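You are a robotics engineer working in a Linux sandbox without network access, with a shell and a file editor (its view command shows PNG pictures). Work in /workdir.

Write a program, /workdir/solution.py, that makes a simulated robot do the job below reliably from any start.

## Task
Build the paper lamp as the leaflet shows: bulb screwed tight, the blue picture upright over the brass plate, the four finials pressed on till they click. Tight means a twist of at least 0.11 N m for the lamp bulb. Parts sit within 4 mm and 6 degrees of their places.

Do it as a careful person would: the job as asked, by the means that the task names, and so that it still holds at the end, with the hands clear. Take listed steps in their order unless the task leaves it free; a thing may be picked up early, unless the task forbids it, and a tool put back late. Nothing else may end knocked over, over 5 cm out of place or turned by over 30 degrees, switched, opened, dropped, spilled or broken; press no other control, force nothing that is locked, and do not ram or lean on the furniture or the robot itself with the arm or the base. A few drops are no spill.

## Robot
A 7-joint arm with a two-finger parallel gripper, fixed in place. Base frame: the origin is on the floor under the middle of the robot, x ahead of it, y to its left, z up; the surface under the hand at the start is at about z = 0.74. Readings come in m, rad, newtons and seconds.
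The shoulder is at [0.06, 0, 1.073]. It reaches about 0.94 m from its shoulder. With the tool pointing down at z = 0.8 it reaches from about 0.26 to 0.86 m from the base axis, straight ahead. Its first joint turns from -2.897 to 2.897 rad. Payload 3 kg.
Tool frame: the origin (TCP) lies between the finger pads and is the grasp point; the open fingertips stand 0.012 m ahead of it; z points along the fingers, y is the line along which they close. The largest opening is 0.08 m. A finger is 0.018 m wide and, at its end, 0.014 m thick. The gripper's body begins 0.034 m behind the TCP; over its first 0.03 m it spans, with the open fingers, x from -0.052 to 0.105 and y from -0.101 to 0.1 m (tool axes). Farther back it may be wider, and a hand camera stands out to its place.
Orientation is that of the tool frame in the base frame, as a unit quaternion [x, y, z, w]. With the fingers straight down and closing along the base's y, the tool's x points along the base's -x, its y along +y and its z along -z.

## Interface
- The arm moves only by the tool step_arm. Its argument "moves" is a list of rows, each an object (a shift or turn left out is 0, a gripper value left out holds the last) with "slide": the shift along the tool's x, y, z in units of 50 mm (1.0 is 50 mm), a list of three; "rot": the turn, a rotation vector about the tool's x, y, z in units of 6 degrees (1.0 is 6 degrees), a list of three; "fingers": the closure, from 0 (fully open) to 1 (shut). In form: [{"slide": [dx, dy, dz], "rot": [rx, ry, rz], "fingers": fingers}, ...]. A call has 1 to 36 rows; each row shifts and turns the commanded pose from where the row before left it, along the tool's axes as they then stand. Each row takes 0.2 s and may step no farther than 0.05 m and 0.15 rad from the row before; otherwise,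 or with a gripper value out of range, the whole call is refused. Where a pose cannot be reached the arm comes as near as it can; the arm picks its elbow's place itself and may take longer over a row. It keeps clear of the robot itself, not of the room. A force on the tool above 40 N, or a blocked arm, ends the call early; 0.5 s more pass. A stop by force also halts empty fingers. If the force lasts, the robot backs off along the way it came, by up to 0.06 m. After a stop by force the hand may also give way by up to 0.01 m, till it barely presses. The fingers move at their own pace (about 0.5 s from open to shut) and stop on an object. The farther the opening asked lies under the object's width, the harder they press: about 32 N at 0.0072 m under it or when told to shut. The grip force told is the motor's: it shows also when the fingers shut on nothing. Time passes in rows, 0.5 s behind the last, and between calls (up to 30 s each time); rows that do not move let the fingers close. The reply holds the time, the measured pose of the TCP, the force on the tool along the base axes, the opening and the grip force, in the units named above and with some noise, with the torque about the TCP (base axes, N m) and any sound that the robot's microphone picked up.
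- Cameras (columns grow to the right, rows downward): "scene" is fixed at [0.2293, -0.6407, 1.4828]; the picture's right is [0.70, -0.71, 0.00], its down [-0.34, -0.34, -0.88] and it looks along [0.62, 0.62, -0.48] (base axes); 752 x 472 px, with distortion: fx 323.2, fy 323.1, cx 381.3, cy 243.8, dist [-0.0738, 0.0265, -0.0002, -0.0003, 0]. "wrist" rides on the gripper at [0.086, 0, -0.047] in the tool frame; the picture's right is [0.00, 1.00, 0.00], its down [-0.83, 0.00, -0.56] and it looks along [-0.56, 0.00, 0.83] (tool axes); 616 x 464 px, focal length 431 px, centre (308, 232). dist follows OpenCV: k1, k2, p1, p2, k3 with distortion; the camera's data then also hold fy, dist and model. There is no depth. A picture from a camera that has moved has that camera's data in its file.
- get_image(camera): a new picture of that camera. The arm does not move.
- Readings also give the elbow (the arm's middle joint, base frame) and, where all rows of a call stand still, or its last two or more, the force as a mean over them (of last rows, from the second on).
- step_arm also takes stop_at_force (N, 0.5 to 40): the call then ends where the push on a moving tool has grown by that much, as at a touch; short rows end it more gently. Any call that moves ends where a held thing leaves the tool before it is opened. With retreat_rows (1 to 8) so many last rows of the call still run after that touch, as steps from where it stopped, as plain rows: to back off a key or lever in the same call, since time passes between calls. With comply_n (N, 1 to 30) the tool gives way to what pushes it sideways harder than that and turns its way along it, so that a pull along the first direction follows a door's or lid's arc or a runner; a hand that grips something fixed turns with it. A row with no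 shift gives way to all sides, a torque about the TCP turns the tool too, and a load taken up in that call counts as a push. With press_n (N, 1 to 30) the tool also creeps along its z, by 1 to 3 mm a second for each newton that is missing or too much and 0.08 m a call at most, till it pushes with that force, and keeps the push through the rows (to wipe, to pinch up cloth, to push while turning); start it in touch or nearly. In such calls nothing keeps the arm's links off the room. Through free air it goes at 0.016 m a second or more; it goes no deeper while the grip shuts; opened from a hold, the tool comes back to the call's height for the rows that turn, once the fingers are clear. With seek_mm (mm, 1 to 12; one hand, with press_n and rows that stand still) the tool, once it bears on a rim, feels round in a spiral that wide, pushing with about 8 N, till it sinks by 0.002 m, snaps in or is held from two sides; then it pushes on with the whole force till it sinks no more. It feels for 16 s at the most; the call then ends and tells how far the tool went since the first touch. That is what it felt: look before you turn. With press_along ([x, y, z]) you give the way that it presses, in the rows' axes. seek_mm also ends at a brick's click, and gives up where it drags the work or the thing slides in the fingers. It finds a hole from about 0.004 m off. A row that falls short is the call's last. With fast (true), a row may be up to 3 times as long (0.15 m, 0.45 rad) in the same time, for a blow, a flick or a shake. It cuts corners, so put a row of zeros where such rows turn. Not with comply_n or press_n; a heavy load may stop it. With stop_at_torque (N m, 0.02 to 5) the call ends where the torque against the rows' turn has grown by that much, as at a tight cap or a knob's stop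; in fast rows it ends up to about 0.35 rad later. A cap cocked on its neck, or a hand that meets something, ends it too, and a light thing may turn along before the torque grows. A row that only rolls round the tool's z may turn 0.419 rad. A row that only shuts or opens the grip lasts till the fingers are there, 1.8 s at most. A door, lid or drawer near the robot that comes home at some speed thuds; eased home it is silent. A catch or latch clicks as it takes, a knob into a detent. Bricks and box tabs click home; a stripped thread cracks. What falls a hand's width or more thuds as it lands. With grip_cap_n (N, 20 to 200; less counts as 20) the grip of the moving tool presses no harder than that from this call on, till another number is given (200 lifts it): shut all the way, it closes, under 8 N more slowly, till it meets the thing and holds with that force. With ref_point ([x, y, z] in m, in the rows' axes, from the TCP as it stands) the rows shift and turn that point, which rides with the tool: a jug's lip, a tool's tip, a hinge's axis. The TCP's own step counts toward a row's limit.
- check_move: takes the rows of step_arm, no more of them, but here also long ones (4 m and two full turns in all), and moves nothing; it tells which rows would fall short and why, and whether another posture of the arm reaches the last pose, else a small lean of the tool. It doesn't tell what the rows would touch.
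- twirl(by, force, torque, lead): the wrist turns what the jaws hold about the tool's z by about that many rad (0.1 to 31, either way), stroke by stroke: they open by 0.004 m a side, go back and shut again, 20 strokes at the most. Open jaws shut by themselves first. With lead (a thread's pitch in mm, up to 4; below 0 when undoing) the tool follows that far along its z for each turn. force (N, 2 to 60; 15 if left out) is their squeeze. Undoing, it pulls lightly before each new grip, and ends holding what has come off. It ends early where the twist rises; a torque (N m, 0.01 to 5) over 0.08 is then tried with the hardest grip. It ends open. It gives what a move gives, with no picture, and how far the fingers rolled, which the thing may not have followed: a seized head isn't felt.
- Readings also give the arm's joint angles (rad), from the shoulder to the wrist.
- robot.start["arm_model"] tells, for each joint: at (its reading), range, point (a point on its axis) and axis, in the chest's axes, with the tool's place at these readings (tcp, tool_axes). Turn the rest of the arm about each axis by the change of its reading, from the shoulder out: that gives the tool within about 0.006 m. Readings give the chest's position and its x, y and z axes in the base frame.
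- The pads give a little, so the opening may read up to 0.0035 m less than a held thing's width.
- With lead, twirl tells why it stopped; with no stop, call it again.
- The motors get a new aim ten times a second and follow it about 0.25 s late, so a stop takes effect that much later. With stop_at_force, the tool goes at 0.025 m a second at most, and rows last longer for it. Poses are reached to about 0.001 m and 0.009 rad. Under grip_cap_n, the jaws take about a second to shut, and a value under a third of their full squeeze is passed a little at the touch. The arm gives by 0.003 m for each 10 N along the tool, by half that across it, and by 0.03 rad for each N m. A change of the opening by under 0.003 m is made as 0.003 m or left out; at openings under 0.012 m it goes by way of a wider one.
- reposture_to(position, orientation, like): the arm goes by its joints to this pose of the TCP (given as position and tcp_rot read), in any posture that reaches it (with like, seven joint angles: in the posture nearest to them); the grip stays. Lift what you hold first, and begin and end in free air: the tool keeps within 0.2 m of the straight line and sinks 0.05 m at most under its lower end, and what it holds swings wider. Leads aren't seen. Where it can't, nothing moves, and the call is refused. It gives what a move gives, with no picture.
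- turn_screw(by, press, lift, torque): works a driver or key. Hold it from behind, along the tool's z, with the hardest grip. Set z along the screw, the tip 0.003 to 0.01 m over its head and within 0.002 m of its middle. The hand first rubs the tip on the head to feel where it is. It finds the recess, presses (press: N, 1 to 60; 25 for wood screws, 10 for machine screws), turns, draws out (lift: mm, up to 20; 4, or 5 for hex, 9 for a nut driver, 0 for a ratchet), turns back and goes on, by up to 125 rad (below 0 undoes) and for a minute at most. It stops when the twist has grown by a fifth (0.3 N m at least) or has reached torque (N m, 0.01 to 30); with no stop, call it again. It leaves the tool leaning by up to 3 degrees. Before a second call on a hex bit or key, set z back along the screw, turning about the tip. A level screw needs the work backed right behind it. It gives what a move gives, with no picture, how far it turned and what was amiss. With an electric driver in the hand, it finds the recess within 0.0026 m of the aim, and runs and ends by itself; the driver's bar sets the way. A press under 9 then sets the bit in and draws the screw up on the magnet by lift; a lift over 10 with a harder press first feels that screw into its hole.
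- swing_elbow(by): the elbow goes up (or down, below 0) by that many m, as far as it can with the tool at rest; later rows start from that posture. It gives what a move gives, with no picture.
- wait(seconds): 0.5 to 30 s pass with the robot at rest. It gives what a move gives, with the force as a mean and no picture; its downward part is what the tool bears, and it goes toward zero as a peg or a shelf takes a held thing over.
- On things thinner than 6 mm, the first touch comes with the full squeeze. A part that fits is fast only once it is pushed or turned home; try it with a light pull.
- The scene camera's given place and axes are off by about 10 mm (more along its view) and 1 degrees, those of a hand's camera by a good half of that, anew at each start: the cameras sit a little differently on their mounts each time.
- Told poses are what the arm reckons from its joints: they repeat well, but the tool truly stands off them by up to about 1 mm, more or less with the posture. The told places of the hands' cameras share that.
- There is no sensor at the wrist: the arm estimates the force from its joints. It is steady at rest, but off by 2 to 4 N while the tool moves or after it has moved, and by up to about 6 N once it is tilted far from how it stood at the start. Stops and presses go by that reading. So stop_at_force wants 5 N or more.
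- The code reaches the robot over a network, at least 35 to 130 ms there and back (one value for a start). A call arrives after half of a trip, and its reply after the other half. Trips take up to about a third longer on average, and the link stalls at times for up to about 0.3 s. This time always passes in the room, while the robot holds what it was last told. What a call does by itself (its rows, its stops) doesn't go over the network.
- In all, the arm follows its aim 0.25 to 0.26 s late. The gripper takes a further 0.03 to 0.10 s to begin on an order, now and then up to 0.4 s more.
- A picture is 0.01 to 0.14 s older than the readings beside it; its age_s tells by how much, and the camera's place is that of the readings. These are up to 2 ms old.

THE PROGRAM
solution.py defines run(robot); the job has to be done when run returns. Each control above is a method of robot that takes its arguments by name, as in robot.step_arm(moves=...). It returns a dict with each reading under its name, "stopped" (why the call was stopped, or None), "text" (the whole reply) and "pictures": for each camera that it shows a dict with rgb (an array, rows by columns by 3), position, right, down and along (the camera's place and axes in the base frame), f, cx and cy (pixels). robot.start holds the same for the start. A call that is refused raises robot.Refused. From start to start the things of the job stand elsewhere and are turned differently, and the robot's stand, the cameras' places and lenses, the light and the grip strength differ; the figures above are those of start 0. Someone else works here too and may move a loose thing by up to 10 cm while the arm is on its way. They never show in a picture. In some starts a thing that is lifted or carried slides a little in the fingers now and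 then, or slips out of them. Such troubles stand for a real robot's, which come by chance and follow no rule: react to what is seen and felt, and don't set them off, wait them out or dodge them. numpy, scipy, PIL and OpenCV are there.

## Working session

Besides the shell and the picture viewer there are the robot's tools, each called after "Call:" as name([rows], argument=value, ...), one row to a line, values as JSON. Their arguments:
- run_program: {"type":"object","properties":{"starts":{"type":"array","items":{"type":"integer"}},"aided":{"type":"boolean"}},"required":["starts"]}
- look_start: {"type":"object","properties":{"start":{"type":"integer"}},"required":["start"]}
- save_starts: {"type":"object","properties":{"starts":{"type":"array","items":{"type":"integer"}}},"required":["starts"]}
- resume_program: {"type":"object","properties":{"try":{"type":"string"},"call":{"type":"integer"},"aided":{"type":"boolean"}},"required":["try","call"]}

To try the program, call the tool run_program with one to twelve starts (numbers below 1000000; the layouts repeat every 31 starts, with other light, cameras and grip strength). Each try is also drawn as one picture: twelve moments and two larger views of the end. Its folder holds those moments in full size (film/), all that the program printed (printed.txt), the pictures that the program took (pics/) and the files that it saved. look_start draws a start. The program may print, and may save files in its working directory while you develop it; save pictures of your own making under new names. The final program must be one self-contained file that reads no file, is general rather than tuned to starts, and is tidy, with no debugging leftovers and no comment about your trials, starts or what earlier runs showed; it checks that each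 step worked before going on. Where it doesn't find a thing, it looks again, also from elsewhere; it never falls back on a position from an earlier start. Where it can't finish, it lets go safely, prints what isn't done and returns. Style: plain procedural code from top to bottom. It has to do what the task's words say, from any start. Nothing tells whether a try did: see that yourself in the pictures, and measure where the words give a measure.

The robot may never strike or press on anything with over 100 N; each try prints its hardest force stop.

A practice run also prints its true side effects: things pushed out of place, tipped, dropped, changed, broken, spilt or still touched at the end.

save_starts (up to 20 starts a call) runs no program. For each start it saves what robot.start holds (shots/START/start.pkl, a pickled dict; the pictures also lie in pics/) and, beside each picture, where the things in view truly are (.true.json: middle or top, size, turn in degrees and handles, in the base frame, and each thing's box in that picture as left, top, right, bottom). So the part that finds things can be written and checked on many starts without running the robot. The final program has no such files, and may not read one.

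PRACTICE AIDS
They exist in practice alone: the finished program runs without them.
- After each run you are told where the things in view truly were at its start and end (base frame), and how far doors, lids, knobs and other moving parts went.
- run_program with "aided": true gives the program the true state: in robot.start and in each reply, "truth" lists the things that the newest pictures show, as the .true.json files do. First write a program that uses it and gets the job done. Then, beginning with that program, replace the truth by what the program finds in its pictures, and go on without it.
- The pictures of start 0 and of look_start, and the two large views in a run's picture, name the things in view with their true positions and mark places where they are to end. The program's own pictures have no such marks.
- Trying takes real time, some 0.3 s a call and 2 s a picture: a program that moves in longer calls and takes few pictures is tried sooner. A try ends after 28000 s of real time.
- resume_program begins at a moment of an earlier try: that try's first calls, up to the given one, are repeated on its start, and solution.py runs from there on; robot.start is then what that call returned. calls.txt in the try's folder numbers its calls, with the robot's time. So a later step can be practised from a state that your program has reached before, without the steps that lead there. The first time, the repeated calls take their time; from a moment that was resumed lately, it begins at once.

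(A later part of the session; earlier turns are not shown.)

```bash
cd /workdir; cat src/20_move.py src/30_see.py
```

```text
# ---------------------------------------------------------------- moving

def call(control, **arguments):
    """Calls one of the robot's controls, and sees that the load is still in the hand."""
    try:
        STATE["reply"] = getattr(STATE["robot"], control)(**arguments)
    except STATE["robot"].Refused as refusal:
        raise NoWay(f"the robot refused a move ({refusal})")
    text = STATE["reply"]["text"]
    STATE["clicks"] = max(STATE["clicks"] + text.count("snap") - text.count("pop"), 0)
    if STATE["load"] and opening() < 0.5 * STATE["width"]:
        (name, held), STATE["load"], STATE["aim"] = STATE["load"], None, measured()
        if opening() > 0.003 and name in POSTS:
            STATE.update(load=(name, held @ shift(-Z * 0.03)), width=opening())
            raise Trouble("the post has slid down to its peg")
        if opening() > 0.003:       # it may still hang by a thinner part
            nudge(-Z * 0.025, 0.002, stop_at_force=5)
        fingers(STATE["open"])
        raise Trouble(f"the {kind_of(name)} slipped out of the fingers")
    return STATE["reply"]


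def measured():
    return pose_of(Rotation.from_quat(STATE["reply"]["tcp_rot"]).as_matrix(), STATE["reply"]["position"])


def opening():
    return STATE["reply"]["grip_width"]


def slide(goal, step=0.025, **options):
    """Moves the tool in a straight line, step metres to a row. Tells whether it got there unstopped."""
    start = STATE["aim"]
    way = goal[:3, 3] - start[:3, 3]
    swing = Rotation.from_matrix(start[:3, :3].T @ goal[:3, :3]).as_rotvec()
    count = int(max(np.linalg.norm(way) / step, np.linalg.norm(swing) / min(4 * step, 0.12))) + 1
    rows = [{"slide": (way / count / 0.05 @ (start @ turn(swing * row / count))[:3, :3]).tolist(),
             "rot": (swing / count / (6 * DEG)).tolist()} for row in range(count)]
    for first in range(0, count, 36):
        stopped = call("step_arm", moves=rows[first:first + 36], **options)["stopped"]
        if stopped:
            break
    arrived = not stopped and np.linalg.norm(measured()[:3, 3] - goal[:3, 3]) < 0.004
    STATE["aim"] = goal if arrived else measured()
    return arrived


def nudge(way, step=0.025, **options):
    return slide(shift(way) @ STATE["aim"], step, **options)


def fingers(width):
    """Opens or shuts the fingers, anew if a jolt has halted them. Returns the opening."""
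    for _ in range(3):
        if not call("step_arm", moves=[{"fingers": float(np.clip(1 - width / 0.08, 0, 1))}])["stopped"]:
            break
        STATE["aim"] = measured()
    return opening()


def sweep(start, end):
    return np.linspace(start, end, int(np.abs(end - start).max() / 0.04) + 3)


def sweep_gap(chain):
    """The clearance of the arm as it swings from posture to posture."""
    joints = np.vstack([sweep(*leg) for leg in zip(chain, chain[1:])])
    return min(hand_gap(forward(joints)[0], opening(), load=STATE["load"]).min(), arm_gap(joints).min())


def levelled(start, end):
    """A chain of postures from start to end that keeps the tool from sinking under both."""
    chain = np.linspace(start, end, 2 + int(np.abs(end - start).max() / 0.5))
    tools = forward(chain)[0]
    tools[:, 2, 3] = np.maximum(tools[:, 2, 3], tools[[0, -1], 2, 3].min())
    return np.clip(inverse(tools, chain)[0], *ARM["limits"].T)


def raised(joints, height):
    """A posture with the tool raised to a height, and drawn aside if need be; None if there is no free way up."""
    pose = forward(joints[None])[0][0]
    if pose[2, 3] > height - 0.02:
        return joints
    asides = np.array([np.zeros(3)] + [size * heading(yaw) for size in (0.03, 0.07, 0.12, 0.18) for yaw in np.arange(8) * 45 * DEG])
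    lines = np.array([[shift((aside + Z * (height - pose[2, 3])) * part) @ pose for part in np.linspace(0, 1, 16)] for aside in asides])
    results, errors = inverse(lines[:, -1], np.tile(joints, (len(lines), 1)), 15)
    room = np.minimum(results - ARM["limits"][:, 0], ARM["limits"][:, 1] - results).min(1)
    usable = np.flatnonzero((errors < 0.002) & (results[:, 3] > 0.75) & (room > 0.06))
    if not len(usable):
        return None
    gap = hand_gap(lines[usable].reshape(-1, 4, 4), opening(), load=STATE["load"]).reshape(len(usable), -1)
    free = gap.min(1) > np.minimum(gap[:, 0] - 0.001, 0.002)
    cost = np.linalg.norm(asides[usable], axis=1) + 10 * np.maximum(np.minimum(gap[:, 0], 0.012) - gap.min(1), 0)
    return results[usable[np.where(free, cost, np.inf).argmin()]] if free.any() else None


def route(start, end):
    """A chain of postures from over start to over end, as low as may be, along which the arm can swing freely."""
    over, best, best_gap = [start, end], None, 0.006
    wanted_gap = min(0.008 + 0.04 * np.abs(end - start).max(), 0.03)
    for height in (0, 0.86, 0.92, 0.98, 1.04, 1.1, 1.16, 1.22, 1.3):
        for index, joints in enumerate((start, end)):
            higher = raised(joints, height)
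            over[index] = over[index] if higher is None else higher
        for chain in (list(over), levelled(*over)):
            gap = sweep_gap(chain)
            if gap > wanted_gap:
                return chain
            if gap > best_gap:
                best, best_gap = chain, gap
    if best is None:
        raise NoWay("the arm has no free route")
    return best


def swing_to(end, pose=None, halvings=4):
    """Goes to a posture by the joints; in halves if the tool would stray from the straight line, or the robot finds no way."""
    start = np.array(STATE["reply"]["joint angles"])
    tools = forward(sweep(start, end))[0]
    places, pose = tools[:, :3, 3], tools[-1] if pose is None else pose
    stray = np.linalg.norm(places - np.linspace(places[0], places[-1], len(places)), axis=1).max()
    if stray < 0.12 and places[:, 2].min() > min(places[0, 2], places[-1, 2]) - 0.03:
        with suppress(NoWay):
            stopped = call("reposture_to", position=pose[:3, 3].tolist(), like=end.tolist(),
                           orientation=Rotation.from_matrix(pose[:3, :3]).as_quat().tolist())["stopped"]
            STATE["aim"] = measured() if stopped else pose
            if stopped and apart(measured(), pose) > 0.01:
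                raise Trouble(f"the arm was stopped on its way ({stopped})")
            return
    if halvings == 0:
        raise NoWay("the robot finds no way to swing its arm")
    swing_to((start + end) / 2, None, halvings - 1)
    swing_to(end, pose, halvings - 1)


def travel(pose, joints):
    """Brings the tool through free air to a pose, with these joint angles."""
    start = np.array(STATE["reply"]["joint angles"])
    chain = route(start, joints)
    rise, fall = np.diff(forward(np.array([start, chain[0], joints, chain[-1]]))[0][:, :3, 3], axis=0)[::2]
    if np.linalg.norm(rise) > 0.001:
        nudge(rise, 0.04)
    for posture in chain[1:-1]:
        swing_to(posture)
    swing_to(chain[-1], shift(fall) @ pose)
    if np.linalg.norm(fall) > 0.001 and not slide(pose, 0.03) and STATE["reply"]["stopped"]:
        raise Trouble("the hand met something on its way down")
# ---------------------------------------------------------------- pictures

# What each material looks like beside the table: (brightness, warmth, likeness to mahogany).
PALETTE = {"black": (0, 0, 1), "dark": (0.25, 0, 1), "steel": (0.5, -0.2, 0), "brass": (0.6, 1, 0), "wood": (1, 1, 0),
           "table": (1, 0, 0), "white": (1.6, -0.3, 0)}


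def ramp(values, low, high):
    return np.clip((values - low) / (high - low), 0, 1)


def look():
    """A new picture of the wrist camera, with its colours taken relative to the table's."""
    call("wait", seconds=0.7)
    picture = STATE["robot"].get_image(camera="wrist")["pictures"]["wrist"]
    rgb = cv2.GaussianBlur(picture["rgb"].astype(np.float32), (0, 0), 0.8)
    rgb /= CAMERA.setdefault("cast", unit(np.median(rgb[:340].reshape(-1, 3), 0)))
    red, green, blue = (rgb / np.percentile(rgb.mean(2), 65)).transpose(2, 0, 1)
    total = red + green + blue + 0.15
    dark = ramp((red - 1.6 * green + 0.6 * blue) / total, 0.02, 0.045)
    sombre = np.maximum(dark, ramp(total, 0.65, 0.45))
    return {"told": camera_pose(picture), "focal": picture["f"], "centre": np.array([picture["cx"], picture["cy"]]) - 0.5,
            "tool": camera_pose(picture) @ invert(CAMERA["mount"]), "opening": opening(), "load": STATE["load"],
            "tones": np.dstack([total / 3, 1.5 * (red - blue), sombre]), "dark": dark, "sombre": sombre,
            "wood": ramp((green - blue) / total, 0.02, 0.05) * ramp(red - blue, 0.1, 0.2) * (1 - dark),
            "brass": ramp((green - blue) / total, 0.06, 0.15) * ramp(red - blue, 0.1, 0.25),
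            "white": ramp((blue - red) / total, 0, 0.06) * ramp(total, 1.5, 3), "blue": ramp((blue - red) / total, 0.04, 0.12)}


def camera_pose(picture):
    axes = np.array([picture["right"], picture["down"], picture["along"]]).T
    return pose_of(Rotation.from_matrix(axes).as_matrix(), picture["position"])


def eye_of(view):
    return view["told"] @ CAMERA["error"]


def project(view, points):
    local = apply(invert(eye_of(view)), points)
    return view["centre"] + view["focal"] * local[..., :2] / np.maximum(local[..., 2:], 1e-3)


def sample(image, pixels):
    pixels = np.clip(pixels, -9, 9999).astype(np.float32)
    return cv2.remap(image, pixels[..., 0], pixels[..., 1], cv2.INTER_LINEAR, borderMode=cv2.BORDER_REPLICATE)


def in_picture(view, pixels, margin=4):
    return ((pixels > margin) & (pixels < np.array(view["dark"].shape[::-1]) - margin)).all(-1)


def scenery(view, things):
    """The boxes of the known things, the load and the fingers, with some things put elsewhere or (None) left out.

    Returns their poses, half sizes and colours, and for each the name of its thing and its number there.
    """
    load = {view["load"][0]: view["tool"] @ view["load"][1]} if view["load"] else {}
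    things = {name: pose for name, pose in {**WORLD, **load, **things}.items() if pose is not None and kind_of(name) in CREASES}
    parts = [boxes_of(SHAPES[kind_of(name)], pose) for name, pose in things.items()]
    parts.append(boxes_of(finger_shape(view["opening"]), view["tool"]))
    owners = [(name, index) for name in things for index in range(len(SOLIDS[kind_of(name)]))]
    colours = [PALETTE[SOLIDS[kind_of(name)][index][0]] for name, index in owners] + [PALETTE["black"]] * 4
    return np.concatenate([part[0] for part in parts]), np.concatenate([part[1] for part in parts]), np.array(colours), owners


def first_hit(view, boxes, points, own=None):
    """Follows the rays to points: how far beyond each it meets a box other than its own, and that box's colour."""
    poses, halves, colours, _ = boxes
    eye = eye_of(view)[:3, 3]
    starts = np.einsum("bji,bj->bi", poses[:, :3, :3], eye - poses[:, :3, 3])
    ways = (unit(points - eye) @ poses[:, :3, :3]).transpose(1, 0, 2) + 1e-12
    enter = ((-np.sign(ways) * halves - starts) / ways).max(2)
    leave = ((np.sign(ways) * halves - starts) / ways).min(2)
    depth = np.where((enter < leave) & (leave > 0), enter, np.inf)
    if own is not None:
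        depth[np.arange(len(points)), own] = np.inf
    beyond = depth.min(1) - np.linalg.norm(points - eye, axis=1)
    return beyond, np.where(np.isinf(beyond)[:, None], PALETTE["table"], colours[depth.argmin(1)])


def face_values(view, image, name, face, across, up):
    """An image's values on a grid over a thing's face (which looks along -y), masked where the view misses it."""
    xs, zs = np.meshgrid(across, up)
    points = apply(face, np.dstack([xs, 0 * xs, zs]))
    pixels = project(view, points)
    seen = first_hit(view, scenery(view, {name: None}), points.reshape(-1, 3))[0].reshape(xs.shape) > 0
    seen &= in_picture(view, pixels) & (unit(points - eye_of(view)[:3, 3]) @ face[:3, 1] > 0.2)
    return np.ma.array(sample(image, pixels), mask=~seen)


# ---------------------------------------------------------------- fitting a thing's outline

def creases(solids):
    """Points along the convex edges: place, stretch of edge, the normals of the two faces, and the solid's number."""
    rows = []
    for index, (_, grid) in enumerate(solids):
        faces = unit(np.cross(grid[:-1, 1:] - grid[1:, :-1], grid[1:, 1:] - grid[:-1, :-1]))
        for edges in ((grid[1:-1, :-1], grid[1:-1, 1:], faces[1:], faces[:-1]),
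                      (grid[:-1, :-1], grid[1:, :-1], np.roll(faces, 1, 1), faces)):
            for start, end, left, right in zip(*(array.reshape(-1, 3) for array in edges)):
                if np.cross(left, right) @ (end - start) > 1e-7:
                    count = int(np.linalg.norm(end - start) / 0.004) + 1
                    stretch = (end - start) / count
                    rows += [(*(start + stretch * (k + 0.5)), *stretch, *left, *right, index) for k in range(count)]
    return np.split(np.array(rows), [3, 6, 9, 12], 1)


CREASES = {kind: creases(solids) for kind, solids in SOLIDS.items() if solids[0][0] != "table"}


def outline(view, things):
    """The outline of some things where it should show: points, outward normals in the picture, contrasts, pixel lengths."""
    boxes, eye, rows = scenery(view, things), eye_of(view), []
    for name, pose in things.items():
        points, stretches, left, right, solids = CREASES[kind_of(name)]
        rays = points - apply(invert(pose), eye[:3, 3])
        rim = ((left * rays).sum(1) > 0) != ((right * rays).sum(1) > 0)
        outward = unit(np.cross(stretches[rim], rays[rim]))
        outward *= np.sign((outward * (left + right)[rim]).sum(1))[:, None]
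        rows.append(np.c_[apply(pose, points[rim]), stretches[rim] @ pose[:3, :3].T, outward @ pose[:3, :3].T,
                          solids[rim] + boxes[3].index((name, 0))])
    rows = np.vstack(rows)
    points, stretches, outward, own = np.split(rows[in_picture(view, project(view, rows[:, :3]))], [3, 6, 9], 1)
    own = own[:, 0].astype(int)
    beyond, behind = first_hit(view, boxes, points + 0.0015 * outward, own)
    contrasts = boxes[2][own] - behind
    shows = (beyond > -0.0015) & (np.linalg.norm(contrasts, axis=1) > 0.1)
    if view["load"] and view["load"][0] in things:
        contrasts[np.isinf(beyond)] = 0
    lengths = np.linalg.norm(project(view, points + stretches) - project(view, points), axis=1)
    return points[shows], unit(outward[shows] @ eye[:3, :2]), contrasts[shows], lengths[shows]


def pad_outline(view):
    """Like outline, for the black pads on the fingers: their ends, and the seams where they meet the fingers."""
    ends = [(0.009, side * (view["opening"] / 2 + y), 0.0099, 0, -1) for side in (1, -1) for y in np.linspace(0.003, 0.007, 6)]
    seams = [(0.009, side * (view["opening"] / 2 + 0.00935), z, side, 0) for side in (1, -1) for z in np.linspace(0.002, 0.006, 6)]
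    rows = np.array(ends + seams)
    rows = rows[in_picture(view, project(view, apply(view["tool"], rows[:, :3])))]
    return apply(view["tool"], rows[:, :3]), rows[:, 3:], np.tile(-X, (len(rows), 1)), np.full(len(rows), 12.0)


def find_edges(view, pixels, normals, contrasts, reach):
    """How far along its normal each pixel's edge lies, and how sure that edge is (0 to 1)."""
    steps = np.arange(-round(reach) - 1.5, round(reach) + 1.6, 0.5)
    line, aside = pixels[:, None] + steps[:, None] * normals[:, None], normals[:, None, ::-1] * (1.2, -1.2)
    tones = sum(sample(view["tones"], line + side * aside) for side in (-1, 0, 1)) / 3
    # The likeness to mahogany tells wood from shadow when far off; brightness places the edge more exactly.
    weights, drops = (1, 1, 3 if reach > 3 else 0.1), tones[:, :-4] - tones[:, 4:]
    drop = np.where(contrasts.any(1)[:, None], (drops * unit(contrasts * weights)[:, None]).sum(2), np.linalg.norm(drops[..., :2], axis=2))
    steps, each = steps[2:-2], np.arange(len(pixels))
    best = 1 + (drop * np.exp(-0.5 * (steps / reach) ** 2))[:, 1:-1].argmax(1)
    for _ in range(3):
        before, peak, after = drop[each, best - 1], drop[each, best], drop[each, best + 1]
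        offsets = steps[best] + 0.25 * np.clip((before - after) / np.minimum(before - 2 * peak + after, -1e-9), -2, 2)
        best = np.clip(best + np.argmax([before, peak, after], 0) - 1, 1, len(steps) - 2)
    return offsets, ramp(peak / (tones[each, best, 0] + 0.15), 0.03, 0.12) * (peak >= np.maximum(before, after))


def edge_rows(view, edges, spread, pivot):
    """A row for each outline point: its rates for shifts and turns of the things (6) and of the camera (6) and for a
    swelling of the outline, then the offset to its edge, the sureness, the length and the reach.

    All are in grains: a grain is a pixel far off and 0.4 mm close by, which is how well an edge can be told.
    """
    points, normals, contrasts, lengths = edges
    if not len(points):
        return np.zeros((0, 17))
    eye = eye_of(view)
    local = apply(invert(eye), points)
    grain = np.hypot(1, 0.0004 * view["focal"] / local[:, 2:])
    grains_per_metre = view["focal"] / local[:, 2:] / grain
    reach = np.clip(spread * np.median(grains_per_metre), 2.5, 40)
    offsets, sure = find_edges(view, project(view, points), normals * grain, contrasts, reach)
    seen = np.c_[normals, -(normals * local[:, :2]).sum(1) / local[:, 2]] * grains_per_metre
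    pull = seen @ eye[:3, :3].T @ pivot[:3, :3]
    return np.c_[pull, np.cross(apply(invert(pivot), points), pull), -seen, -np.cross(local, seen), np.ones(len(points)),
                 offsets, sure, lengths / grain[:, 0], np.full(len(points), reach)]


def fit(views, name, pose, freedom, spread, pivot=None, mount_freedom=(0,) * 6):
    """Draws a thing's outline onto the edges in the views, from up to spread metres off.

    freedom gives the likely shifts and turns in the pivot's axes (the thing's own, if left out), and
    mount_freedom those of the camera on its mount, for which the finger pads count too once they are
    within reach. Returns the pose, the share of the outline that was found, and the found length in grains.
    """
    pivot = pose if pivot is None else pivot
    start, error, change = pose, CAMERA["error"], np.zeros(13)
    stiffness = np.diag(np.maximum(np.r_[freedom, mount_freedom, 0.3], 1e-7) ** -2.0)
    for count in range(int(np.log2(spread / 0.001) * 1.5) + 2):
        things = with_parts(name, pose)
        rows = np.vstack([edge_rows(view, outline(view, things), spread * 0.63 ** count, pivot @ shift(change[:3])) for view in views])
        if any(mount_freedom) and spread < 0.01:
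            pads = np.vstack([edge_rows(view, pad_outline(view), spread * 0.63 ** count, pivot) for view in views])
            pads[:, :6] = pads[:, 12] = 0
            rows = np.vstack([rows] + 3 * [pads])
        rates, (offsets, sure, lengths, reach), step = rows[:, :13], rows[:, 13:].T, np.zeros(13)
        change[12] = 0
        for scale in np.geomspace(1, 0.25, 5):
            weights = sure * np.minimum(lengths, 6) / 6 / (1 + ((offsets - rates @ step) / (scale * reach)) ** 2) ** 2
            step = np.linalg.solve(rates.T @ (rates * weights[:, None]) + stiffness,
                                   rates.T @ (weights * offsets) - stiffness @ change)
        change += step
        pose = pivot @ shift(change[:3]) @ turn(change[3:6]) @ invert(pivot) @ start
        CAMERA["error"] = error @ shift(change[6:9]) @ turn(change[9:12])
    found = lengths @ (sure * ramp(np.abs(offsets - rates @ step), 2, 1))
    return pose, found / max(lengths.sum(), 1), found


# ---------------------------------------------------------------- searching the table

# How each thing rests on the table: the colour and the half sizes of its plan, the height of that plan,
# its pose over the middle of the plan, and the number of turns that look alike in the plan but not in outline.
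RESTS = {
    "base": ("dark", (0.08, 0.08), 0.033, shift(Z * 0.033), [0]),
    "frame": ("dark", (0.075, 0.075), 0.012, np.eye(4), [0, 90]),
    "post rack": ("wood", (0.0225, 0.1), 0.024, shift(Z * 0.024), [0]),
    "panel rack": ("wood", (0.0675, 0.095), 0.028, shift(Z * 0.028), [0]),
    "block": ("wood", (0.025, 0.025), 0.024, shift(Z * 0.024), [0]),
    "leaflet": ("white", (0.215, 0.02), 0, shift(-Y * 0.02) @ turn(-X * 27 * DEG), [0]),
    "finial": ("brass", (0.015, 0.008), 0.009, shift((-0.015, 0, 0.009)) @ turn(Y * QUARTER), [0, 180]),
    "post": ("dark", (0.08, 0.01), 0.02, shift((-0.08, 0, 0.01)) @ turn(Y * QUARTER), [0, 180]),
    "bulb": ("white", (0.016, 0.016), 0.019, shift(Z * 0.019) @ turn(Y * 75 * DEG) @ shift(-Z * 0.047), range(0, 360, 30)),
}
ON_TABLE = (0.01, 0.01, 0.00005, 0, 0, 0.3)          # the freedom of a thing that may have moved
STEADY = (0.0003, 0.0003, 0.00005, 0, 0, 0.003)      # of one that should not have
PROPPED = (0.01, 0.01, 0.01, 0.1, 0.1, 0.3)          # and of a fallen post, whose end may lie on something


def open_ground(view, name):
    """The mask of the pixels that no known thing but the named one covers."""
    mask = np.ones(view["dark"].shape, np.float32)
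    poses, halves, _, _ = scenery(view, dict.fromkeys(with_parts(name, np.eye(4))))
    for pose, half in zip(poses, halves):
        corners = apply(pose, np.array([(*corner, side) for corner in CORNERS for side in (-1, 1)]) * (half + 0.002))
        if apply(invert(eye_of(view)), corners)[:, 2].min() > 0.01:
            cv2.fillConvexPoly(mask, cv2.convexHull(project(view, corners).round().astype(np.int32)), 0)
    return mask


def likely_places(views, name, count):
    """Matches a thing's plan with the table as seen from above; returns the best places, each as a level pose."""
    colour, half, height = RESTS[kind_of(name)][:3]
    cell = 0.002 if max(half) < 0.03 else 0.004
    xs, ys = np.meshgrid(np.arange(0.25, 1.15, cell), np.arange(-0.7, 0.9, cell), indexing="ij")
    grid, values, seen = np.dstack([xs, ys, 0 * xs + TABLE + height]), 0, 1e-6
    for view in views:
        pixels = project(view, grid)
        weight = sample(open_ground(view, name), pixels) * in_picture(view, pixels, 0)
        values, seen = values + weight * sample(view[colour], pixels), seen + weight
    plan, size = (values / seen).astype(np.float32), int(np.hypot(*half) / cell) + 7
    offsets = np.dstack(np.mgrid[-size:size + 1, -size:size + 1]) * cell
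    period = 2 * np.pi if name == "leaflet" else QUARTER if half[0] == half[1] else np.pi
    yaws, scores = np.arange(0, period, min(0.4, 1.5 * cell / max(half))), []
    for yaw in yaws:
        local = offsets @ turn(Z * yaw)[:2, :2]
        outside = (np.abs(local) - half).max(2)
        if name == "frame":
            outside = np.maximum(outside, 0.046 - np.abs(local).max(2))
        inner, outer = outside < 0, (outside > cell) & (outside < 5 * cell)
        if name == "leaflet":
            outer &= local[..., 1] < half[1]
        scores.append(cv2.filter2D(plan, -1, inner / inner.sum() - outer / outer.sum()))
    best = np.max(scores, 0) * (np.hypot(xs, ys) < 1.07)
    peaks = np.argwhere((best == ndimage.maximum_filter(best, 11)) & (best > 0.15))
    peaks = sorted(map(tuple, peaks), key=lambda peak: -best[peak])[:count]
    return [upright(xs[peak], ys[peak], TABLE, yaws[np.argmax([score[peak] for score in scores])]) for peak in peaks]


def fit_resting(views, name, place):
    """Fits a thing that rests at about this place, in each of the turns that its plan leaves open."""
    _, half, _, rest, turns = RESTS[kind_of(name)]
    spread, freedom = 0.005 + 0.08 * max(half), PROPPED if name in POSTS else ON_TABLE
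    return max((fit(views, name, place @ turn(Z * angle * DEG) @ rest, freedom, spread, shift(place[:3, 3]))
                for angle in turns), key=lambda result: result[2])
```

```bash
cd /workdir; cat src/40_stock.py
```

```text
# ---------------------------------------------------------------- looking round

def aimed(eye, target, yaw):
    """The tool pose that has the camera at eye and looking at target, with the top of the picture towards yaw."""
    along = unit(np.subtract(target, eye))
    right = unit(np.cross(along, heading(yaw)))
    return pose_of(np.c_[right, np.cross(along, right), along], eye) @ invert(CAMERA["mount"])


def look_from(tools, penalties=0):
    """Takes a picture from the best of some tool poses; the list is empty if the arm can take none of them."""
    try:
        index, joints = best_path([[tool] for tool in tools], penalties, opening(), load=STATE["load"])
        travel(tools[index], joints[0])
    except NoWay:
        return []
    return [look()]


def look_at(target, side, slope, distance):
    """Looks down at a point from about the given side (a yaw) and slope; upright hands are preferred."""
    choices = [(side + swing * DEG, slope + rise * DEG, roll * DEG)
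               for swing in (0, -30, 30) for rise in (0, 12) for roll in (0, 45, -45, 80, -80, 135, -135, 180)]
    tools = [aimed(target + distance * (np.cos(up) * heading(yaw) + np.sin(up) * Z), target, yaw + roll)
             for yaw, up, roll in choices]
    return look_from(tools, np.array([abs(yaw - side) + 2 * (up - slope) + 0.6 * abs(roll) for yaw, up, roll in choices]))


def survey():
    """Pictures of the whole table from high above, from other viewpoints at each new attempt."""
    views = []
    for radius, bearing in ((0.52, 16), (0.54, -20), (0.78, -26), (0.8, -6), (0.8, 13), (0.8, 33), (0.62, 47)):
        yaw = (bearing + wrap(7 * STATE["attempt"], 18)) * DEG
        views += look_from([aimed(radius * heading(yaw) + (1.3 - drop) * Z, 1.06 * radius * heading(yaw) + TABLE * Z, yaw + roll)
                            for drop in (0, 0.08) for roll in (0, -0.5, 0.5)], np.array([0, 0.3, 0.3, 1, 1.3, 1.3]))
    return views


def search(name, views):
    """Looks for a thing on the table in the views, and more closely where they leave doubt. Tells whether it was found."""
    forget(name)
    finds, places, half = [], likely_places(views, name, 10), np.array([*RESTS[kind_of(name)][1], 0])
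    reach = np.maximum(half, 0.2 * half.max())
    beside = [place @ shift(part * reach * way) for place in places[:4 if name == "panel rack" else 1]
              for part in (0.3, 0.6) for way in (X, -X, Y, -Y)]
    for place in places + beside:
        pose, share, length = fit_resting(views, name, place)
        if share > 0.45 and length > 50 and gaps(*boxes_of(SHAPES[kind_of(name)], pose[None]), ("table", "unseen")).min() > -0.008:
            finds.append((share * length, pose))
            if share > 0.75 and length > 400:
                break
    for evidence, pose in sorted(finds, key=lambda find: -find[0])[:3]:
        WORLD.update(with_parts(name, pose))
        if evidence > 250 or follow(name, look_at(pose[:3, 3], np.pi, 78 * DEG, 0.33)):
            return True
        forget(name)
    return False


def follow(name, views, spread=0.006, freedom=ON_TABLE):
    """Corrects the place of a thing that rests about where it was. Tells whether it is there."""
    if not views:
        return False
    pose, share, length = fit(views, name, WORLD[name], freedom, spread, shift(WORLD[name][:3, 3]))
    if share > 0.5 and length > 30:
        WORLD.update(with_parts(name, pose))
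    return share > 0.5 and length > 30


def expect(name, views, spread=0.006):
    """Follows a thing that has to be there."""
    if not follow(name, views, spread):
        forget(name)
        raise Trouble(f"the {kind_of(name)} is not where it should be")


def calibrate(views):
    """Finds the base and, by seeing it from all round, the error of the camera's mount. Returns the new views."""
    places = likely_places(views, "base", 1)
    if not places:
        raise Trouble("the base is not to be seen")
    base = places[0] @ RESTS["base"][3]
    sides = [(yaw_of(base) + side * QUARTER, 56 * DEG) for side in range(4)] + [(np.arctan2(base[1, 3], base[0, 3]), 88 * DEG)]
    near = [view for side, slope in sides for view in look_at(base[:3, 3], side, slope, 0.38)]
    for spread, used in ((0.025, near), (0.008, near + views)):
        base = fit(used, "base", base, (0.02, 0.02, 0.0001, 0, 0, 0.1), spread, None, (0.01,) * 3 + (0.012,) * 3)[0]
    if len(near) < 4 or min(fit([view], "base", base, (0.001,) * 3 + (0,) * 3, 0.001)[1] for view in near) < 0.45:
        CAMERA["error"] = np.eye(4)
        raise Trouble("the views of the base do not agree")
    WORLD["base"] = base
    return near


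def colour_share(views, colour, name, face, across, up):
    """How much of a patch on a face has a colour; nan if the views do not show it."""
    values = np.ma.concatenate([face_values(view, view[colour], name, face, across, up) for view in views])
    return values.mean() if values.count() > 0.4 * len(across) * len(up) else np.nan


def stripes(view, name, face):
    """How strongly a post's face is striped lengthwise, from -1 to 1; 0 if the view does not show it."""
    rows = np.ma.compress_rows(face_values(view, view["tones"][..., 0].copy(), name, face,
                                           np.linspace(-0.0055, 0.0055, 12), np.linspace(0.04, 0.15, 50)))
    return np.clip((np.ptp(rows.mean(0)) / rows.mean() - 0.4) / 0.2, -1, 1) if len(rows) > 15 else 0


def turn_to_match(name, signs, pattern):
    """Turns a square thing by quarters so that the signs seen on its sides (-1 to 1) match a pattern."""
    scores = np.array([np.roll(pattern, count) @ np.nan_to_num(np.clip(signs, -1, 1)) for count in range(4)])
    WORLD[name] = WORLD[name] @ turn(Z * scores.argmax() * QUARTER)
    return np.diff(np.sort(scores))[-1] > 1.5


def faces_of(name, half):
    return [WORLD[name] @ turn(Z * side * QUARTER) @ shift(-Y * half) for side in range(4)]


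def find_plate(views):
    for side in range(4):
        shares = np.array([colour_share(views, "sombre", "base", face, np.linspace(-0.025, 0.025, 20), np.linspace(-0.02, -0.01, 5))
                           for face in faces_of("base", 0.08)])
        if turn_to_match("base", (0.6 - shares) / 0.2, (1, -1, -1, -1)):
            return
        views = views + look_at(WORLD["base"][:3, 3], yaw_of(WORLD["base"]) + (side - 1.3) * QUARTER, 45 * DEG, 0.3)
    raise Trouble("the brass plate is not to be seen")


def find_grooves(names):
    """Turns the posts that stand in the rack so that their two grooved faces are where they are seen."""
    views, rack = [], WORLD["post rack"]
    CARRIES["post rack"] = {name: invert(rack) @ WORLD[name] for name in names}
    near, signs = yaw_of(rack) + np.pi * (rack[:3, 0] @ rack[:3, 3] > 0), np.zeros((len(names), 4))
    for side, distance in ((45, 0.3), (-45, 0.3), (35, 0.24), (-35, 0.24), (135, 0.3), (-135, 0.3)):
        for view in look_at(apply(rack, Z * 0.09), near + side * DEG, 45 * DEG, distance):
            if follow("post rack", [view]):
                views.append(view)
                signs += [[stripes(view, name, face) for face in faces_of(name, 0.01)] for name in names]
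        if len(views) > 1 and follow("post rack", views):
            if all([turn_to_match(name, sign, (-1, 1, 1, -1)) for name, sign in zip(names, signs)]):
                return
    raise Trouble("the grooves of the posts are not to be made out")


def find_picture():
    """Turns the panels' faces to the robot, as they stand in their rack, and finds the blue one."""
    rack, views = WORLD["panel rack"], []
    WORLD.update(with_parts("panel rack", rack @ turn(Z * np.pi * (rack[:3, 1] @ rack[:3, 3] < 0))))
    for side, slope in ((-90, 50), (-60, 65), (90, 60)):
        views += look_at(apply(rack, Z * 0.09), yaw_of(WORLD["panel rack"]) + side * DEG, slope * DEG, 0.34)
        shares = np.nan_to_num([np.fmax(*(colour_share(views, "blue", name, face, np.linspace(-0.04, 0.04, 12), np.linspace(0.1, 0.14, 8))
                                          for face in faces_of(name, 0)[::2])) for name in PANELS]) if views else np.zeros(4)
        if np.diff(np.sort(shares))[-1] > 0.3:
            STATE["picture"] = PANELS[shares.argmax()]
            return
    raise Trouble("the blue picture is not to be seen")


def ground_covered():
    """Points a centimetre apart where there surely is table: the rectangle round the kit, square to the fixed racks."""
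    rack = WORLD["post rack"]
    corners = apply(invert(rack), np.vstack([apply(WORLD[name], np.c_[CORNERS * SHAPES[name][0][1][:2], np.zeros(4)])
                                             for name in ("leaflet", "frame", "panel rack", "post rack", "block", "base")]))
    low, high = corners.min(0) + 0.03, corners.max(0) - 0.03
    return apply(rack, np.mgrid[low[0]:high[0]:0.01, low[1]:high[1]:0.01, :1].reshape(3, -1).T) * (1, 1, 0)


def take_stock():
    """Calibrates the camera and finds everything on the table."""
    for name in [name for name in WORLD if kind_of(name) in CREASES]:
        del WORLD[name]
    WORLD["unseen"] = shift((0.83, 0, TABLE))
    fingers(0.05)
    views = survey()
    views += calibrate(views)
    for name in ("leaflet", "frame", "panel rack", "post rack", "block", "bulb", *FINIALS):
        if not search(name, views):
            raise Trouble(f"the {kind_of(name)} is not to be seen")
        if name == "post rack":
            del WORLD["unseen"]
    STATE["ground"] = ground_covered()
    find_plate(views)
    find_grooves(POSTS)
    find_picture()


def find_again(name, views):
    """Looks for a thing where it was last, and then all over the table."""
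    home = WORLD[name] = HOMES[name]
    near = look_at(apply(home, SHAPES[kind_of(name)][0][0]), np.pi, 70 * DEG, 0.33)
    if name in POSTS + PANELS:
        found = not on_table(name, home) and sits_right(name, views + near, 0.015)
    else:
        found = follow(name, near, 0.012) if on_table(name, home) else not inspect([name])
    if not found and (name in PANELS or not search(name, views + near)):
        forget(name)
        HOMES[name] = home
    elif name == "base":
        base = WORLD["base"] @ turn(Z * QUARTER * round((yaw_of(home) - yaw_of(WORLD["base"])) / QUARTER))
        WORLD.update(with_parts("base", base))


def look_again():
    """Finds the loose things anew, after one of them was not where it should be."""
    views = survey()
    for name in ("base", "frame", "bulb", *FINIALS, *lying(POSTS)):
        if name in WORLD and name not in BUILT and not (on_table(name, WORLD[name]) and follow(name, views)):
            forget(name)
    for name in ("base", *PARTS):
        if name not in WORLD and name not in BUILT:
            find_again(name, views)
    if "base" not in WORLD:
        raise Trouble("the base is not to be seen")


def sits_right(name, views, play=0.005):
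    """Whether the views show a part in its seat of the lamp, or in its rack."""
    pose, share, length = fit(views, name, WORLD[name], (0.001,) * 3 + (play,) * 3, 0.002 + 0.2 * play)
    needed = 0.33 if name in FINIALS else 0.5       # a finial's foot mirrors the dark frame and shows no edge
    return share > needed and length > 25 and apart(pose, WORLD[name]) < 0.004


def inspect(names):
    """Looks at the lamp from side after side till some parts have shown in their seats. Returns those that are missing."""
    missing = set()
    for side, slope in ((180, 62), (125, 55), (235, 55), (180, 40)):
        views = look_at(apply(WORLD["base"], Z * (0.1 if len(BUILT) > 1 else 0)), side * DEG, slope * DEG, 0.36)
        if views:
            names = [name for name in names if not sits_right(name, views)] if follow("base", views) else names
            missing |= {name for name in names if outline(views[0], {name: WORLD[name]})[3].sum() > 40}
        if not names:
            break
    return [name for name in names if name in missing]
```

```bash
cd /workdir; cat src/50_handle.py
```

```text
# ---------------------------------------------------------------- taking and putting

# How each kind is held: the height of the grip on its axis, its width there, the room for the open
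# fingers, and the turns about its axis and the pitches (degrees) that the hand may take.
GRIPS = {
    "base": (0.0155, 0.032, 0.02, range(0, 360, 30), (0, 15, 30)),
    "bulb": (0.047, 0.038, 0.018, (0, 180), (25, 35, 45, 55, 65, 75, 85)),
    "post": (0.152, 0.02, 0.016, (0, 90, 180, 270), (0, 15, 30, 45, 60, 75, 90)),
    "panel": (0.136, 0.005, 0.025, (0, 180), (0, 10, 20)),
    "frame": (0.048, 0.014, 0.026, (0, 180), (0, 15, 30)),
    "finial": (0.013, 0.018, 0.016, (0, 180), (0, 15, 45, 60, 75, 90, 105)),
}
# How far each kind goes down from its first touch of the lamp to its seat.
DEPTHS = {"bulb": 0.011, "post": 0.016, "panel": 0.16, "frame": 0.023, "finial": 0.011}
HOVER = 0.032     # how high over that first touch the load is brought before it is lowered
LOOSE = 0.002     # how high a finial stays on its peg until it is pressed
# Where the load feels for its way in, from the place where that should be.
TAPS = [size * heading(yaw * DEG) for size, yaws in ((0, [0]), (0.002, [90, 270, 0, 180]), (0, [0]),
                                                     (0.003, [45, 225, 135, 315]), (0.004, [90, 270, 0, 180])) for yaw in yaws]
# Things that lie: the height of their middle on the axis, and the ways to hold them if they only have to be moved,
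# the surest first: the place along the axis, the opening, and the skews and rolls (degrees) that the hand may take.
LYING = {
    "finial": (0.015, [(0, 0.034, (0, 15, -15), [0]), (0.001, 0.05, (90, 75, 105), [0]), (-0.002, 0.026, [0], [0]),
                       (-0.001, 0.044, (30, 45, 60, -30, -45, -60), [0])]),
    "bulb": (0.047, [(0, 0.056, (0, 15, -15), [0]), (0, 0.052, (0, 15, -15, 30, -30), (0, 10, -10, 20, -20)),
                     (-0.014, 0.08, [90], [0]), (0, 0.052, (42, -42), (0, 12, -12))]),
    "post": (0.08, [(along / 1000, 0.036, [0], (0, 10, -10, 20, -20)) for along in (0, -20, 20, -35, 35, -50, 50, -70, 70)]),
}


def on_table(name, pose):
    return kind_of(name) in RESTS and (pose[2, 2] < 0.9 if name in POSTS else pose[2, 3] < TABLE + 0.05)


def lying(names):
    return [name for name in names if name in WORLD and kind_of(name) in LYING and on_table(name, WORLD[name])]


def open_width(name):
    return sum(GRIPS[kind_of(name)][1:3])


def clear_of_table(name, grip, width):
    """A grip, raised as far as the tips of the open fingers need."""
    tool = WORLD[name] @ grip
    lowest = apply(tool, np.c_[CORNERS * (0.009, width / 2 + 0.014), np.full(4, 0.012)])[:, 2].min()
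    return invert(WORLD[name]) @ shift(Z * max(TABLE + 0.002 - lowest, 0)) @ tool


def grips_for(name):
    """The tool poses, in a part's own axes, by which it can be taken and set in its seat."""
    height, _, _, spins, pitches = GRIPS[kind_of(name)]
    pitches = np.unique([pitches, np.negative(pitches)]) * DEG
    heights = np.maximum(height, 0.0035 + 0.012 * np.abs(np.cos(pitches)) + 0.009 * np.abs(np.sin(pitches)))
    if kind_of(name) == "finial" and WORLD[name][2, 2] > 0.9:
        spins, heights = range(0, 360, 45), heights + 0.001
    ahead = shift(X * 0.007 * (kind_of(name) == "panel"))      # so the hand's back and its camera clear the pegs
    grips = [from_above(Z * height, spin * DEG, pitch) @ ahead for spin in spins for pitch, height in zip(pitches, heights)]
    return [clear_of_table(name, grip, open_width(name)) for grip in grips if (WORLD[name] @ grip)[2, 2] < -0.3]


def middle_of(name):
    """A level pose in the middle of a lying finial or post, or of the bulb's globe, heading along its axis."""
    pose = WORLD[name]
    return upright(*apply(pose, Z * LYING[kind_of(name)][0]), np.arctan2(pose[1, 2], pose[0, 2]))


def shifting_grips(name):
    """Sets of grips by which a lying thing can be moved, each with its opening; the surest come first."""
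    middle = invert(WORLD[name]) @ middle_of(name)
    for along, width, skews, rolls in LYING[kind_of(name)][1]:
        yield [clear_of_table(name, middle @ from_above(X * along, (skew + side) * DEG, pitch * DEG) @ turn(X * roll * DEG), width)
               for skew in skews for side in (0, 180) for pitch in range(-45, 46, 15) for roll in rolls], width


def tip_grips(width):
    """Grips on the bulb by the fingertips, which reach farthest: random ones, drawn ever closer round those with most room."""
    limits = np.array([42 * DEG, 60 * DEG, 30 * DEG, 0.006])      # skew, pitch, roll, offset along the pads
    rows = np.c_[DICE.uniform(-limits, limits, (1500, 4)), np.arange(1500) % 2 * np.pi]
    for count in range(14):
        tools = middle_of("bulb") @ [from_above(0 * Z, skew + side, pitch) @ turn(X * roll) @ shift((offset, 0, -0.012))
                                     for skew, pitch, roll, offset, side in rows]
        joints, cost = postures(tools[:, None])
        gap = np.minimum(hand_gap(tools, width, ["bulb"]), arm_gap(joints[:, 0], ["bulb"]))
        best = np.argsort(np.where(np.isfinite(cost), -gap, np.inf))[:40]
        rows = np.tile(rows[best], (8, 1))
        rows[40:, :4] = np.clip(rows[40:, :4] + DICE.normal(0, 0.2 * 0.8 ** count * limits, (280, 4)), -limits, limits)
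    return invert(WORLD["bulb"]) @ tools[best]


def take_path(tool):
    """The hand comes along its fingers, or from straight above if they do not close level; then it lifts."""
    back = Z if abs(tool[2, 1]) > 0.05 else -tool[:3, 2]
    return [shift(back * way) @ tool for way in (0.07, 0.035, 0.015, 0)] + [shift(Z * 0.04) @ tool]


def drawn_back(tool, way):
    """The open hand draws back along its fingers, but always upward, so that they stay off the lamp."""
    return shift(way * unit(np.r_[-tool[:2, 2], max(-tool[2, 2], 0.25)])) @ tool


def put_path(tool, depth):
    return [shift(Z * (depth + HOVER)) @ tool, shift(Z * depth / 2) @ tool, tool, drawn_back(tool, 0.03), drawn_back(tool, 0.06)]


def leaning(tools):
    return np.arccos(np.clip([-tool[2, 2] for tool in tools], -1, 1))


def rate_takes(tools, width, skip):
    joints, cost = rate_paths([take_path(tool) for tool in tools], width, skip)
    return joints, cost + leaning(tools) + sum(np.abs(tools - miss).max((1, 2)) < 0.1 for miss in MISSES)


def rate_puts(tools, width, depth, skip):
    joints, cost = rate_paths([put_path(tool, depth) for tool in tools], width, skip)
    return joints, cost + 0.5 * leaning(tools)


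def best_transfer(name, grips, width, goals, depth, penalties=0):
    """The best way to bring a thing to one of some goals: its cost, the grip, the joints before it and the goal's index."""
    joints, take_cost = rate_takes([WORLD[name] @ grip for grip in grips], width, [name])
    cost = np.full((len(grips), len(goals)), np.inf)
    for index in np.flatnonzero(np.isfinite(take_cost)):
        there, put_cost = rate_puts([goal @ grips[index] for goal in goals], width, depth, [name])
        cost[index] = take_cost[index] + put_cost + 0.1 * np.abs(there[:, 0] - joints[index, -1]).max(1) + penalties
    index, goal = np.unravel_index(cost.argmin(), cost.shape)
    return cost[index, goal], grips[index], joints[index, 0], goal


def take(name, grip, width, joints, anyhow=False, lift=0.04):
    """Goes to a thing, looks whether it is still there, grips it and lifts it; anyhow, if it only has to be moved."""
    planned, middle = WORLD[name], middle_of(name) if anyhow else None
    fingers(width)
    travel(take_path(planned @ grip)[0], joints)
    if on_table(name, planned):
        expect(name, [look()])
    elif kind_of(name) != "panel":
        follow(name, [look()], 0.003, STEADY)
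    if apart(planned, WORLD[name]) > 0.006 or angle_between(planned, WORLD[name]) > 12 * DEG:
        raise Trouble(f"the {kind_of(name)} has moved")
    if anyhow:      # the hand keeps its planned attitude
        grip = invert(WORLD[name]) @ shift((middle_of(name) - middle)[:3, 3]) @ planned @ grip
    far, near, _, tool, _ = take_path(WORLD[name] @ grip)
    slide(near)
    arrived = slide(tool, 0.005, stop_at_force=10)
    if not arrived or not -0.0045 < fingers(0) - GRIPS[kind_of(name)][1] < (width if anyhow else 0.0025):
        MISSES.append(tool)
        fingers(width)
        slide(far)
        raise Trouble(f"the fingers did not get hold of the {kind_of(name)}")
    held = invert(measured()) @ WORLD[name]
    held[1, 3] = invert(grip)[1, 3]
    STATE.update(load=(name, pose_of(invert(grip)[:3, :3], held[:3, 3])), width=opening(), open=width)
    forget(name)
    nudge(Z * lift, 0.01)


def check_load(view):
    """Corrects the pose of an upright load, which may have swung between the pads, or slid down as it hangs or hung.

    Tells whether the view shows how the load sits.
    """
    name, held = STATE["load"]
    tool, pose, kind = view["tool"], view["tool"] @ held, kind_of(name)
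    level = upright(*tool[:3, 3], np.arctan2(-tool[0, 1], tool[1, 1]))
    # A post is seen too nearly end on to tell its height; touch tells that.
    play, steps = (0, 0) if kind == "post" else (0.001, 10 if kind == "panel" else 4)
    downs = [-Z, -pose[:3, :3] @ HOMES[name][2, :3]] if kind in ("bulb", "finial") else [-Z]
    slides = [0 * Z] + [0.003 * (step + 1) * down for down in downs for step in range(steps)]
    fits = [fit([view], name, shift(way) @ pose, (play / 2, 0.0003, play, 0.002, 0.0005, 0.0005), 0.004, level) for way in slides]
    fits.append(fit([view], name, pose, (0.001, 0.0003, 3 * play, 0.002, 0.03, 0.0005), 0.012, level))
    doubts = [min(5 * np.linalg.norm(way), 0.08) for way in slides] + [0.15]
    pose, share, _ = fits[np.argmax([share - doubt for (_, share, _), doubt in zip(fits, doubts)])]
    if share > 0.5:
        STATE["load"] = view["load"] = name, invert(tool) @ pose
    return share > 0.5


def check_hang(view):
    """Corrects the pose of a post that hangs by its peg, and may do so askew."""
    (name, held), tool = STATE["load"], view["tool"]
    level = upright(*apply(tool, Z * 0.01), np.arctan2(-tool[0, 1], tool[1, 1]))
    fits = [fit([view], name, shift(Z * way) @ tool @ held, (0.003, 0.0003, 0.002, 0.03, 0.03, 0.03), 0.008, level)
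            for way in np.linspace(-0.009, 0.009, 7)]
    STATE["load"] = name, invert(tool) @ max(fits, key=lambda result: result[1])[0]


def check_hold():
    """Sets a panel back in its slot if it has slid far down in the fingers as it was lifted."""
    name, held = STATE["load"]
    check_load(look())
    if apart(held, STATE["load"][1]) > 0.012:
        lower(HOMES[name])
        let_go(HOMES[name])
        raise Trouble("the panel has slid in the fingers")
    STATE["load"] = name, held


def tool_for(pose):
    return pose @ invert(STATE["load"][1])


def height_over(goal):
    return measured()[2, 3] - tool_for(goal)[2, 3]


def hover_over(goal, depth):
    path = put_path(tool_for(goal), depth)
    joints, cost = postures(np.array([path]))
    if np.isinf(cost[0]):
        raise NoWay("the arm does not reach")
    travel(path[0], joints[0, 0])


def gauge_post(goal):
    """Touches a post down beside its hole, which tells how far it has slid down in the fingers."""
    name, held = STATE["load"]
    nudge(Z * (0.045 - height_over(goal)), 0.005)
    slide(tool_for(goal @ shift((0.005, 0.005, 0.045))), 0.005)
    if not nudge(-Z * 0.035, 0.001, stop_at_force=5):
        STATE["load"] = name, held @ shift(Z * (DEPTHS["post"] - height_over(goal)))


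def enter(goal, depth, floor):
    """Taps round the rim of a seat till the load goes in, down to floor over its goal at the most. Tells whether it did."""
    rim = depth + 0.008
    for count, aside in enumerate(TAPS):
        target = goal @ shift(aside)
        slide(tool_for(shift(Z * (rim + 0.008)) @ target), 0.005, stop_at_force=8)
        for _ in range(3):
            miss = (target - measured() @ STATE["load"][1])[:3, 3]
            nudge(miss * (0.7, 0.7, 0) - Z * 0.002, 0.003)
        if nudge(Z * (floor - height_over(goal)), 0.001, stop_at_force=5) or height_over(goal) < depth - min(depth / 7, 0.006):
            return True
        if count == 0 and STATE["load"][0] in POSTS:
            gauge_post(goal)
        rim = height_over(goal) + 0.002
        nudge(Z * 0.008, 0.004)
    return False


def lower(goal):
    """Lowers the load till it bears on something, a little more firmly if that is too early. Returns how high it stays."""
    for force in (6, 9, 13):
        if height_over(goal) < 0.02 or nudge(Z * (0.012 - height_over(goal)), 0.004, stop_at_force=force):
            nudge(-Z * (height_over(goal) + 0.008), 0.001, stop_at_force=force)
        if height_over(goal) < 0.0025:
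            break
    return height_over(goal)


def insert(goal, depth):
    """Feels the load into a seat, or lifts it clear again. Tells whether it is in."""
    if enter(goal, depth, max(depth - 0.012, 0.001)) and abs(lower(goal)) < min(0.7 * depth, 0.032):
        return True
    nudge(Z * (depth + HOVER - height_over(goal)), 0.005, stop_at_force=15)
    return False


def all_clicked():
    """Whether as many finials have been heard to snap on, and not to pop off again, as sit on the lamp."""
    return STATE["clicks"] >= sum(name in BUILT for name in FINIALS)


def press_down(forces):
    """Pushes straight down, ever harder, till the click is heard."""
    for force in forces:
        if not all_clicked():
            nudge(-Z * (0.004 + 0.0007 * force), 0.001, stop_at_force=force)


def push_home(name):
    """Pushes on the top of a finial with the end of a finger."""
    tools = [from_above(apply(WORLD[name], Z * 0.0335), yaw * DEG, pitch * DEG) @ shift((0, 0.006, -0.012))
             for yaw in range(0, 360, 30) for pitch in (0, 10)]
    index, joints = best_path([take_path(tool) for tool in tools], 3 * leaning(tools), 0, [name])
    fingers(0)
    travel(shift(Z * 0.03) @ tools[index], joints[1])
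    if not nudge(-Z * 0.036, 0.002, stop_at_force=6):
        press_down((20, 30))
    nudge(Z * 0.04, 0.01)


def secure_finials():
    """Pushes on the finials of the lamp, the newest first, till all have clicked. Tells whether they have."""
    for name in reversed(BUILT):
        if name in FINIALS and not all_clicked():
            with suppress(Trouble):
                push_home(name)
    return all_clicked()


def let_go(pose):
    """Opens the fingers and draws them back, leaving the load at a pose."""
    name, STATE["load"] = STATE["load"][0], None
    WORLD.update(with_parts(name, pose))
    fingers(STATE["open"])
    slide(drawn_back(STATE["aim"], 0.06), 0.015)


def put_down(goal):
    """Sets the load on the table, and sees where it comes to rest."""
    name = STATE["load"][0]
    hover_over(goal, 0)
    lower(goal)
    let_go(goal)
    expect(name, look_at(goal[:3, 3], np.pi, 75 * DEG, 0.36) if name in ("base", "frame") else [look()], 0.012)


def sight_seat(seat):
    """Brings the load over a seat of the lamp and looks at both; where the lamp does not show, also from elsewhere."""
    name = STATE["load"][0]
    kind = kind_of(name)
    hover_over(WORLD["base"] @ seat, DEPTHS[kind])
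    view = look()
    if not check_load(view) and kind == "finial" and on_table(name, HOMES[name]) and STATE["attempt"] < 3:
        raise Trouble("the finial has shifted in the fingers")
    if kind == "finial":
        follow("base", [view], 0.004, STEADY)
    elif kind != "frame" and not follow("base", [view]):       # the frame hides the lamp from the camera
        expect("base", look_at(WORLD["base"][:3, 3], np.pi, 60 * DEG, 0.4))
        hover_over(WORLD["base"] @ seat, DEPTHS[kind])


def park(seat):
    """Leaves the finial in the hand loose on a peg, to be taken again from above."""
    sight_seat(seat)
    goal = shift(Z * LOOSE) @ WORLD["base"] @ seat
    if not enter(goal, DEPTHS["finial"] - LOOSE, 0.0015):
        raise Trouble("the finial does not go onto its peg")
    let_go(goal)


def put_back():
    """Returns the load to where it was taken from."""
    name = STATE["load"][0]
    home = HOMES[name]
    if on_table(name, home):
        put_down(home)
    elif kind_of(name) == "finial":
        park(invert(WORLD["base"]) @ shift(-Z * LOOSE) @ home)
    else:
        depth = 0.016 if kind_of(name) == "post" else 0.022
        hover_over(home, depth)
        if name in POSTS and opening() < 0.01:
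            check_hang(look())
        else:
            check_load(look())
        if not insert(home, depth):
            raise Trouble(f"the {kind_of(name)} does not go back into its rack")
        let_go(home)


def put_in(seat):
    """Sets the load in a seat of the lamp, and sees that it stays there; a finial has to click."""
    name = STATE["load"][0]
    kind = kind_of(name)
    for _ in range(2):
        sight_seat(seat)
        if insert(WORLD["base"] @ seat, DEPTHS[kind]):
            break
    else:
        raise Trouble(f"the {kind} does not go into its seat")
    BUILT[name] = seat
    if kind == "finial":
        press_down((14, 20))
    let_go(WORLD["base"] @ seat)
    seated = secure_finials() if kind == "finial" else not inspect([name])
    if not seated:
        del BUILT[name]
        forget(name)
        raise Trouble(f"the {kind} is not fast in its seat")
```

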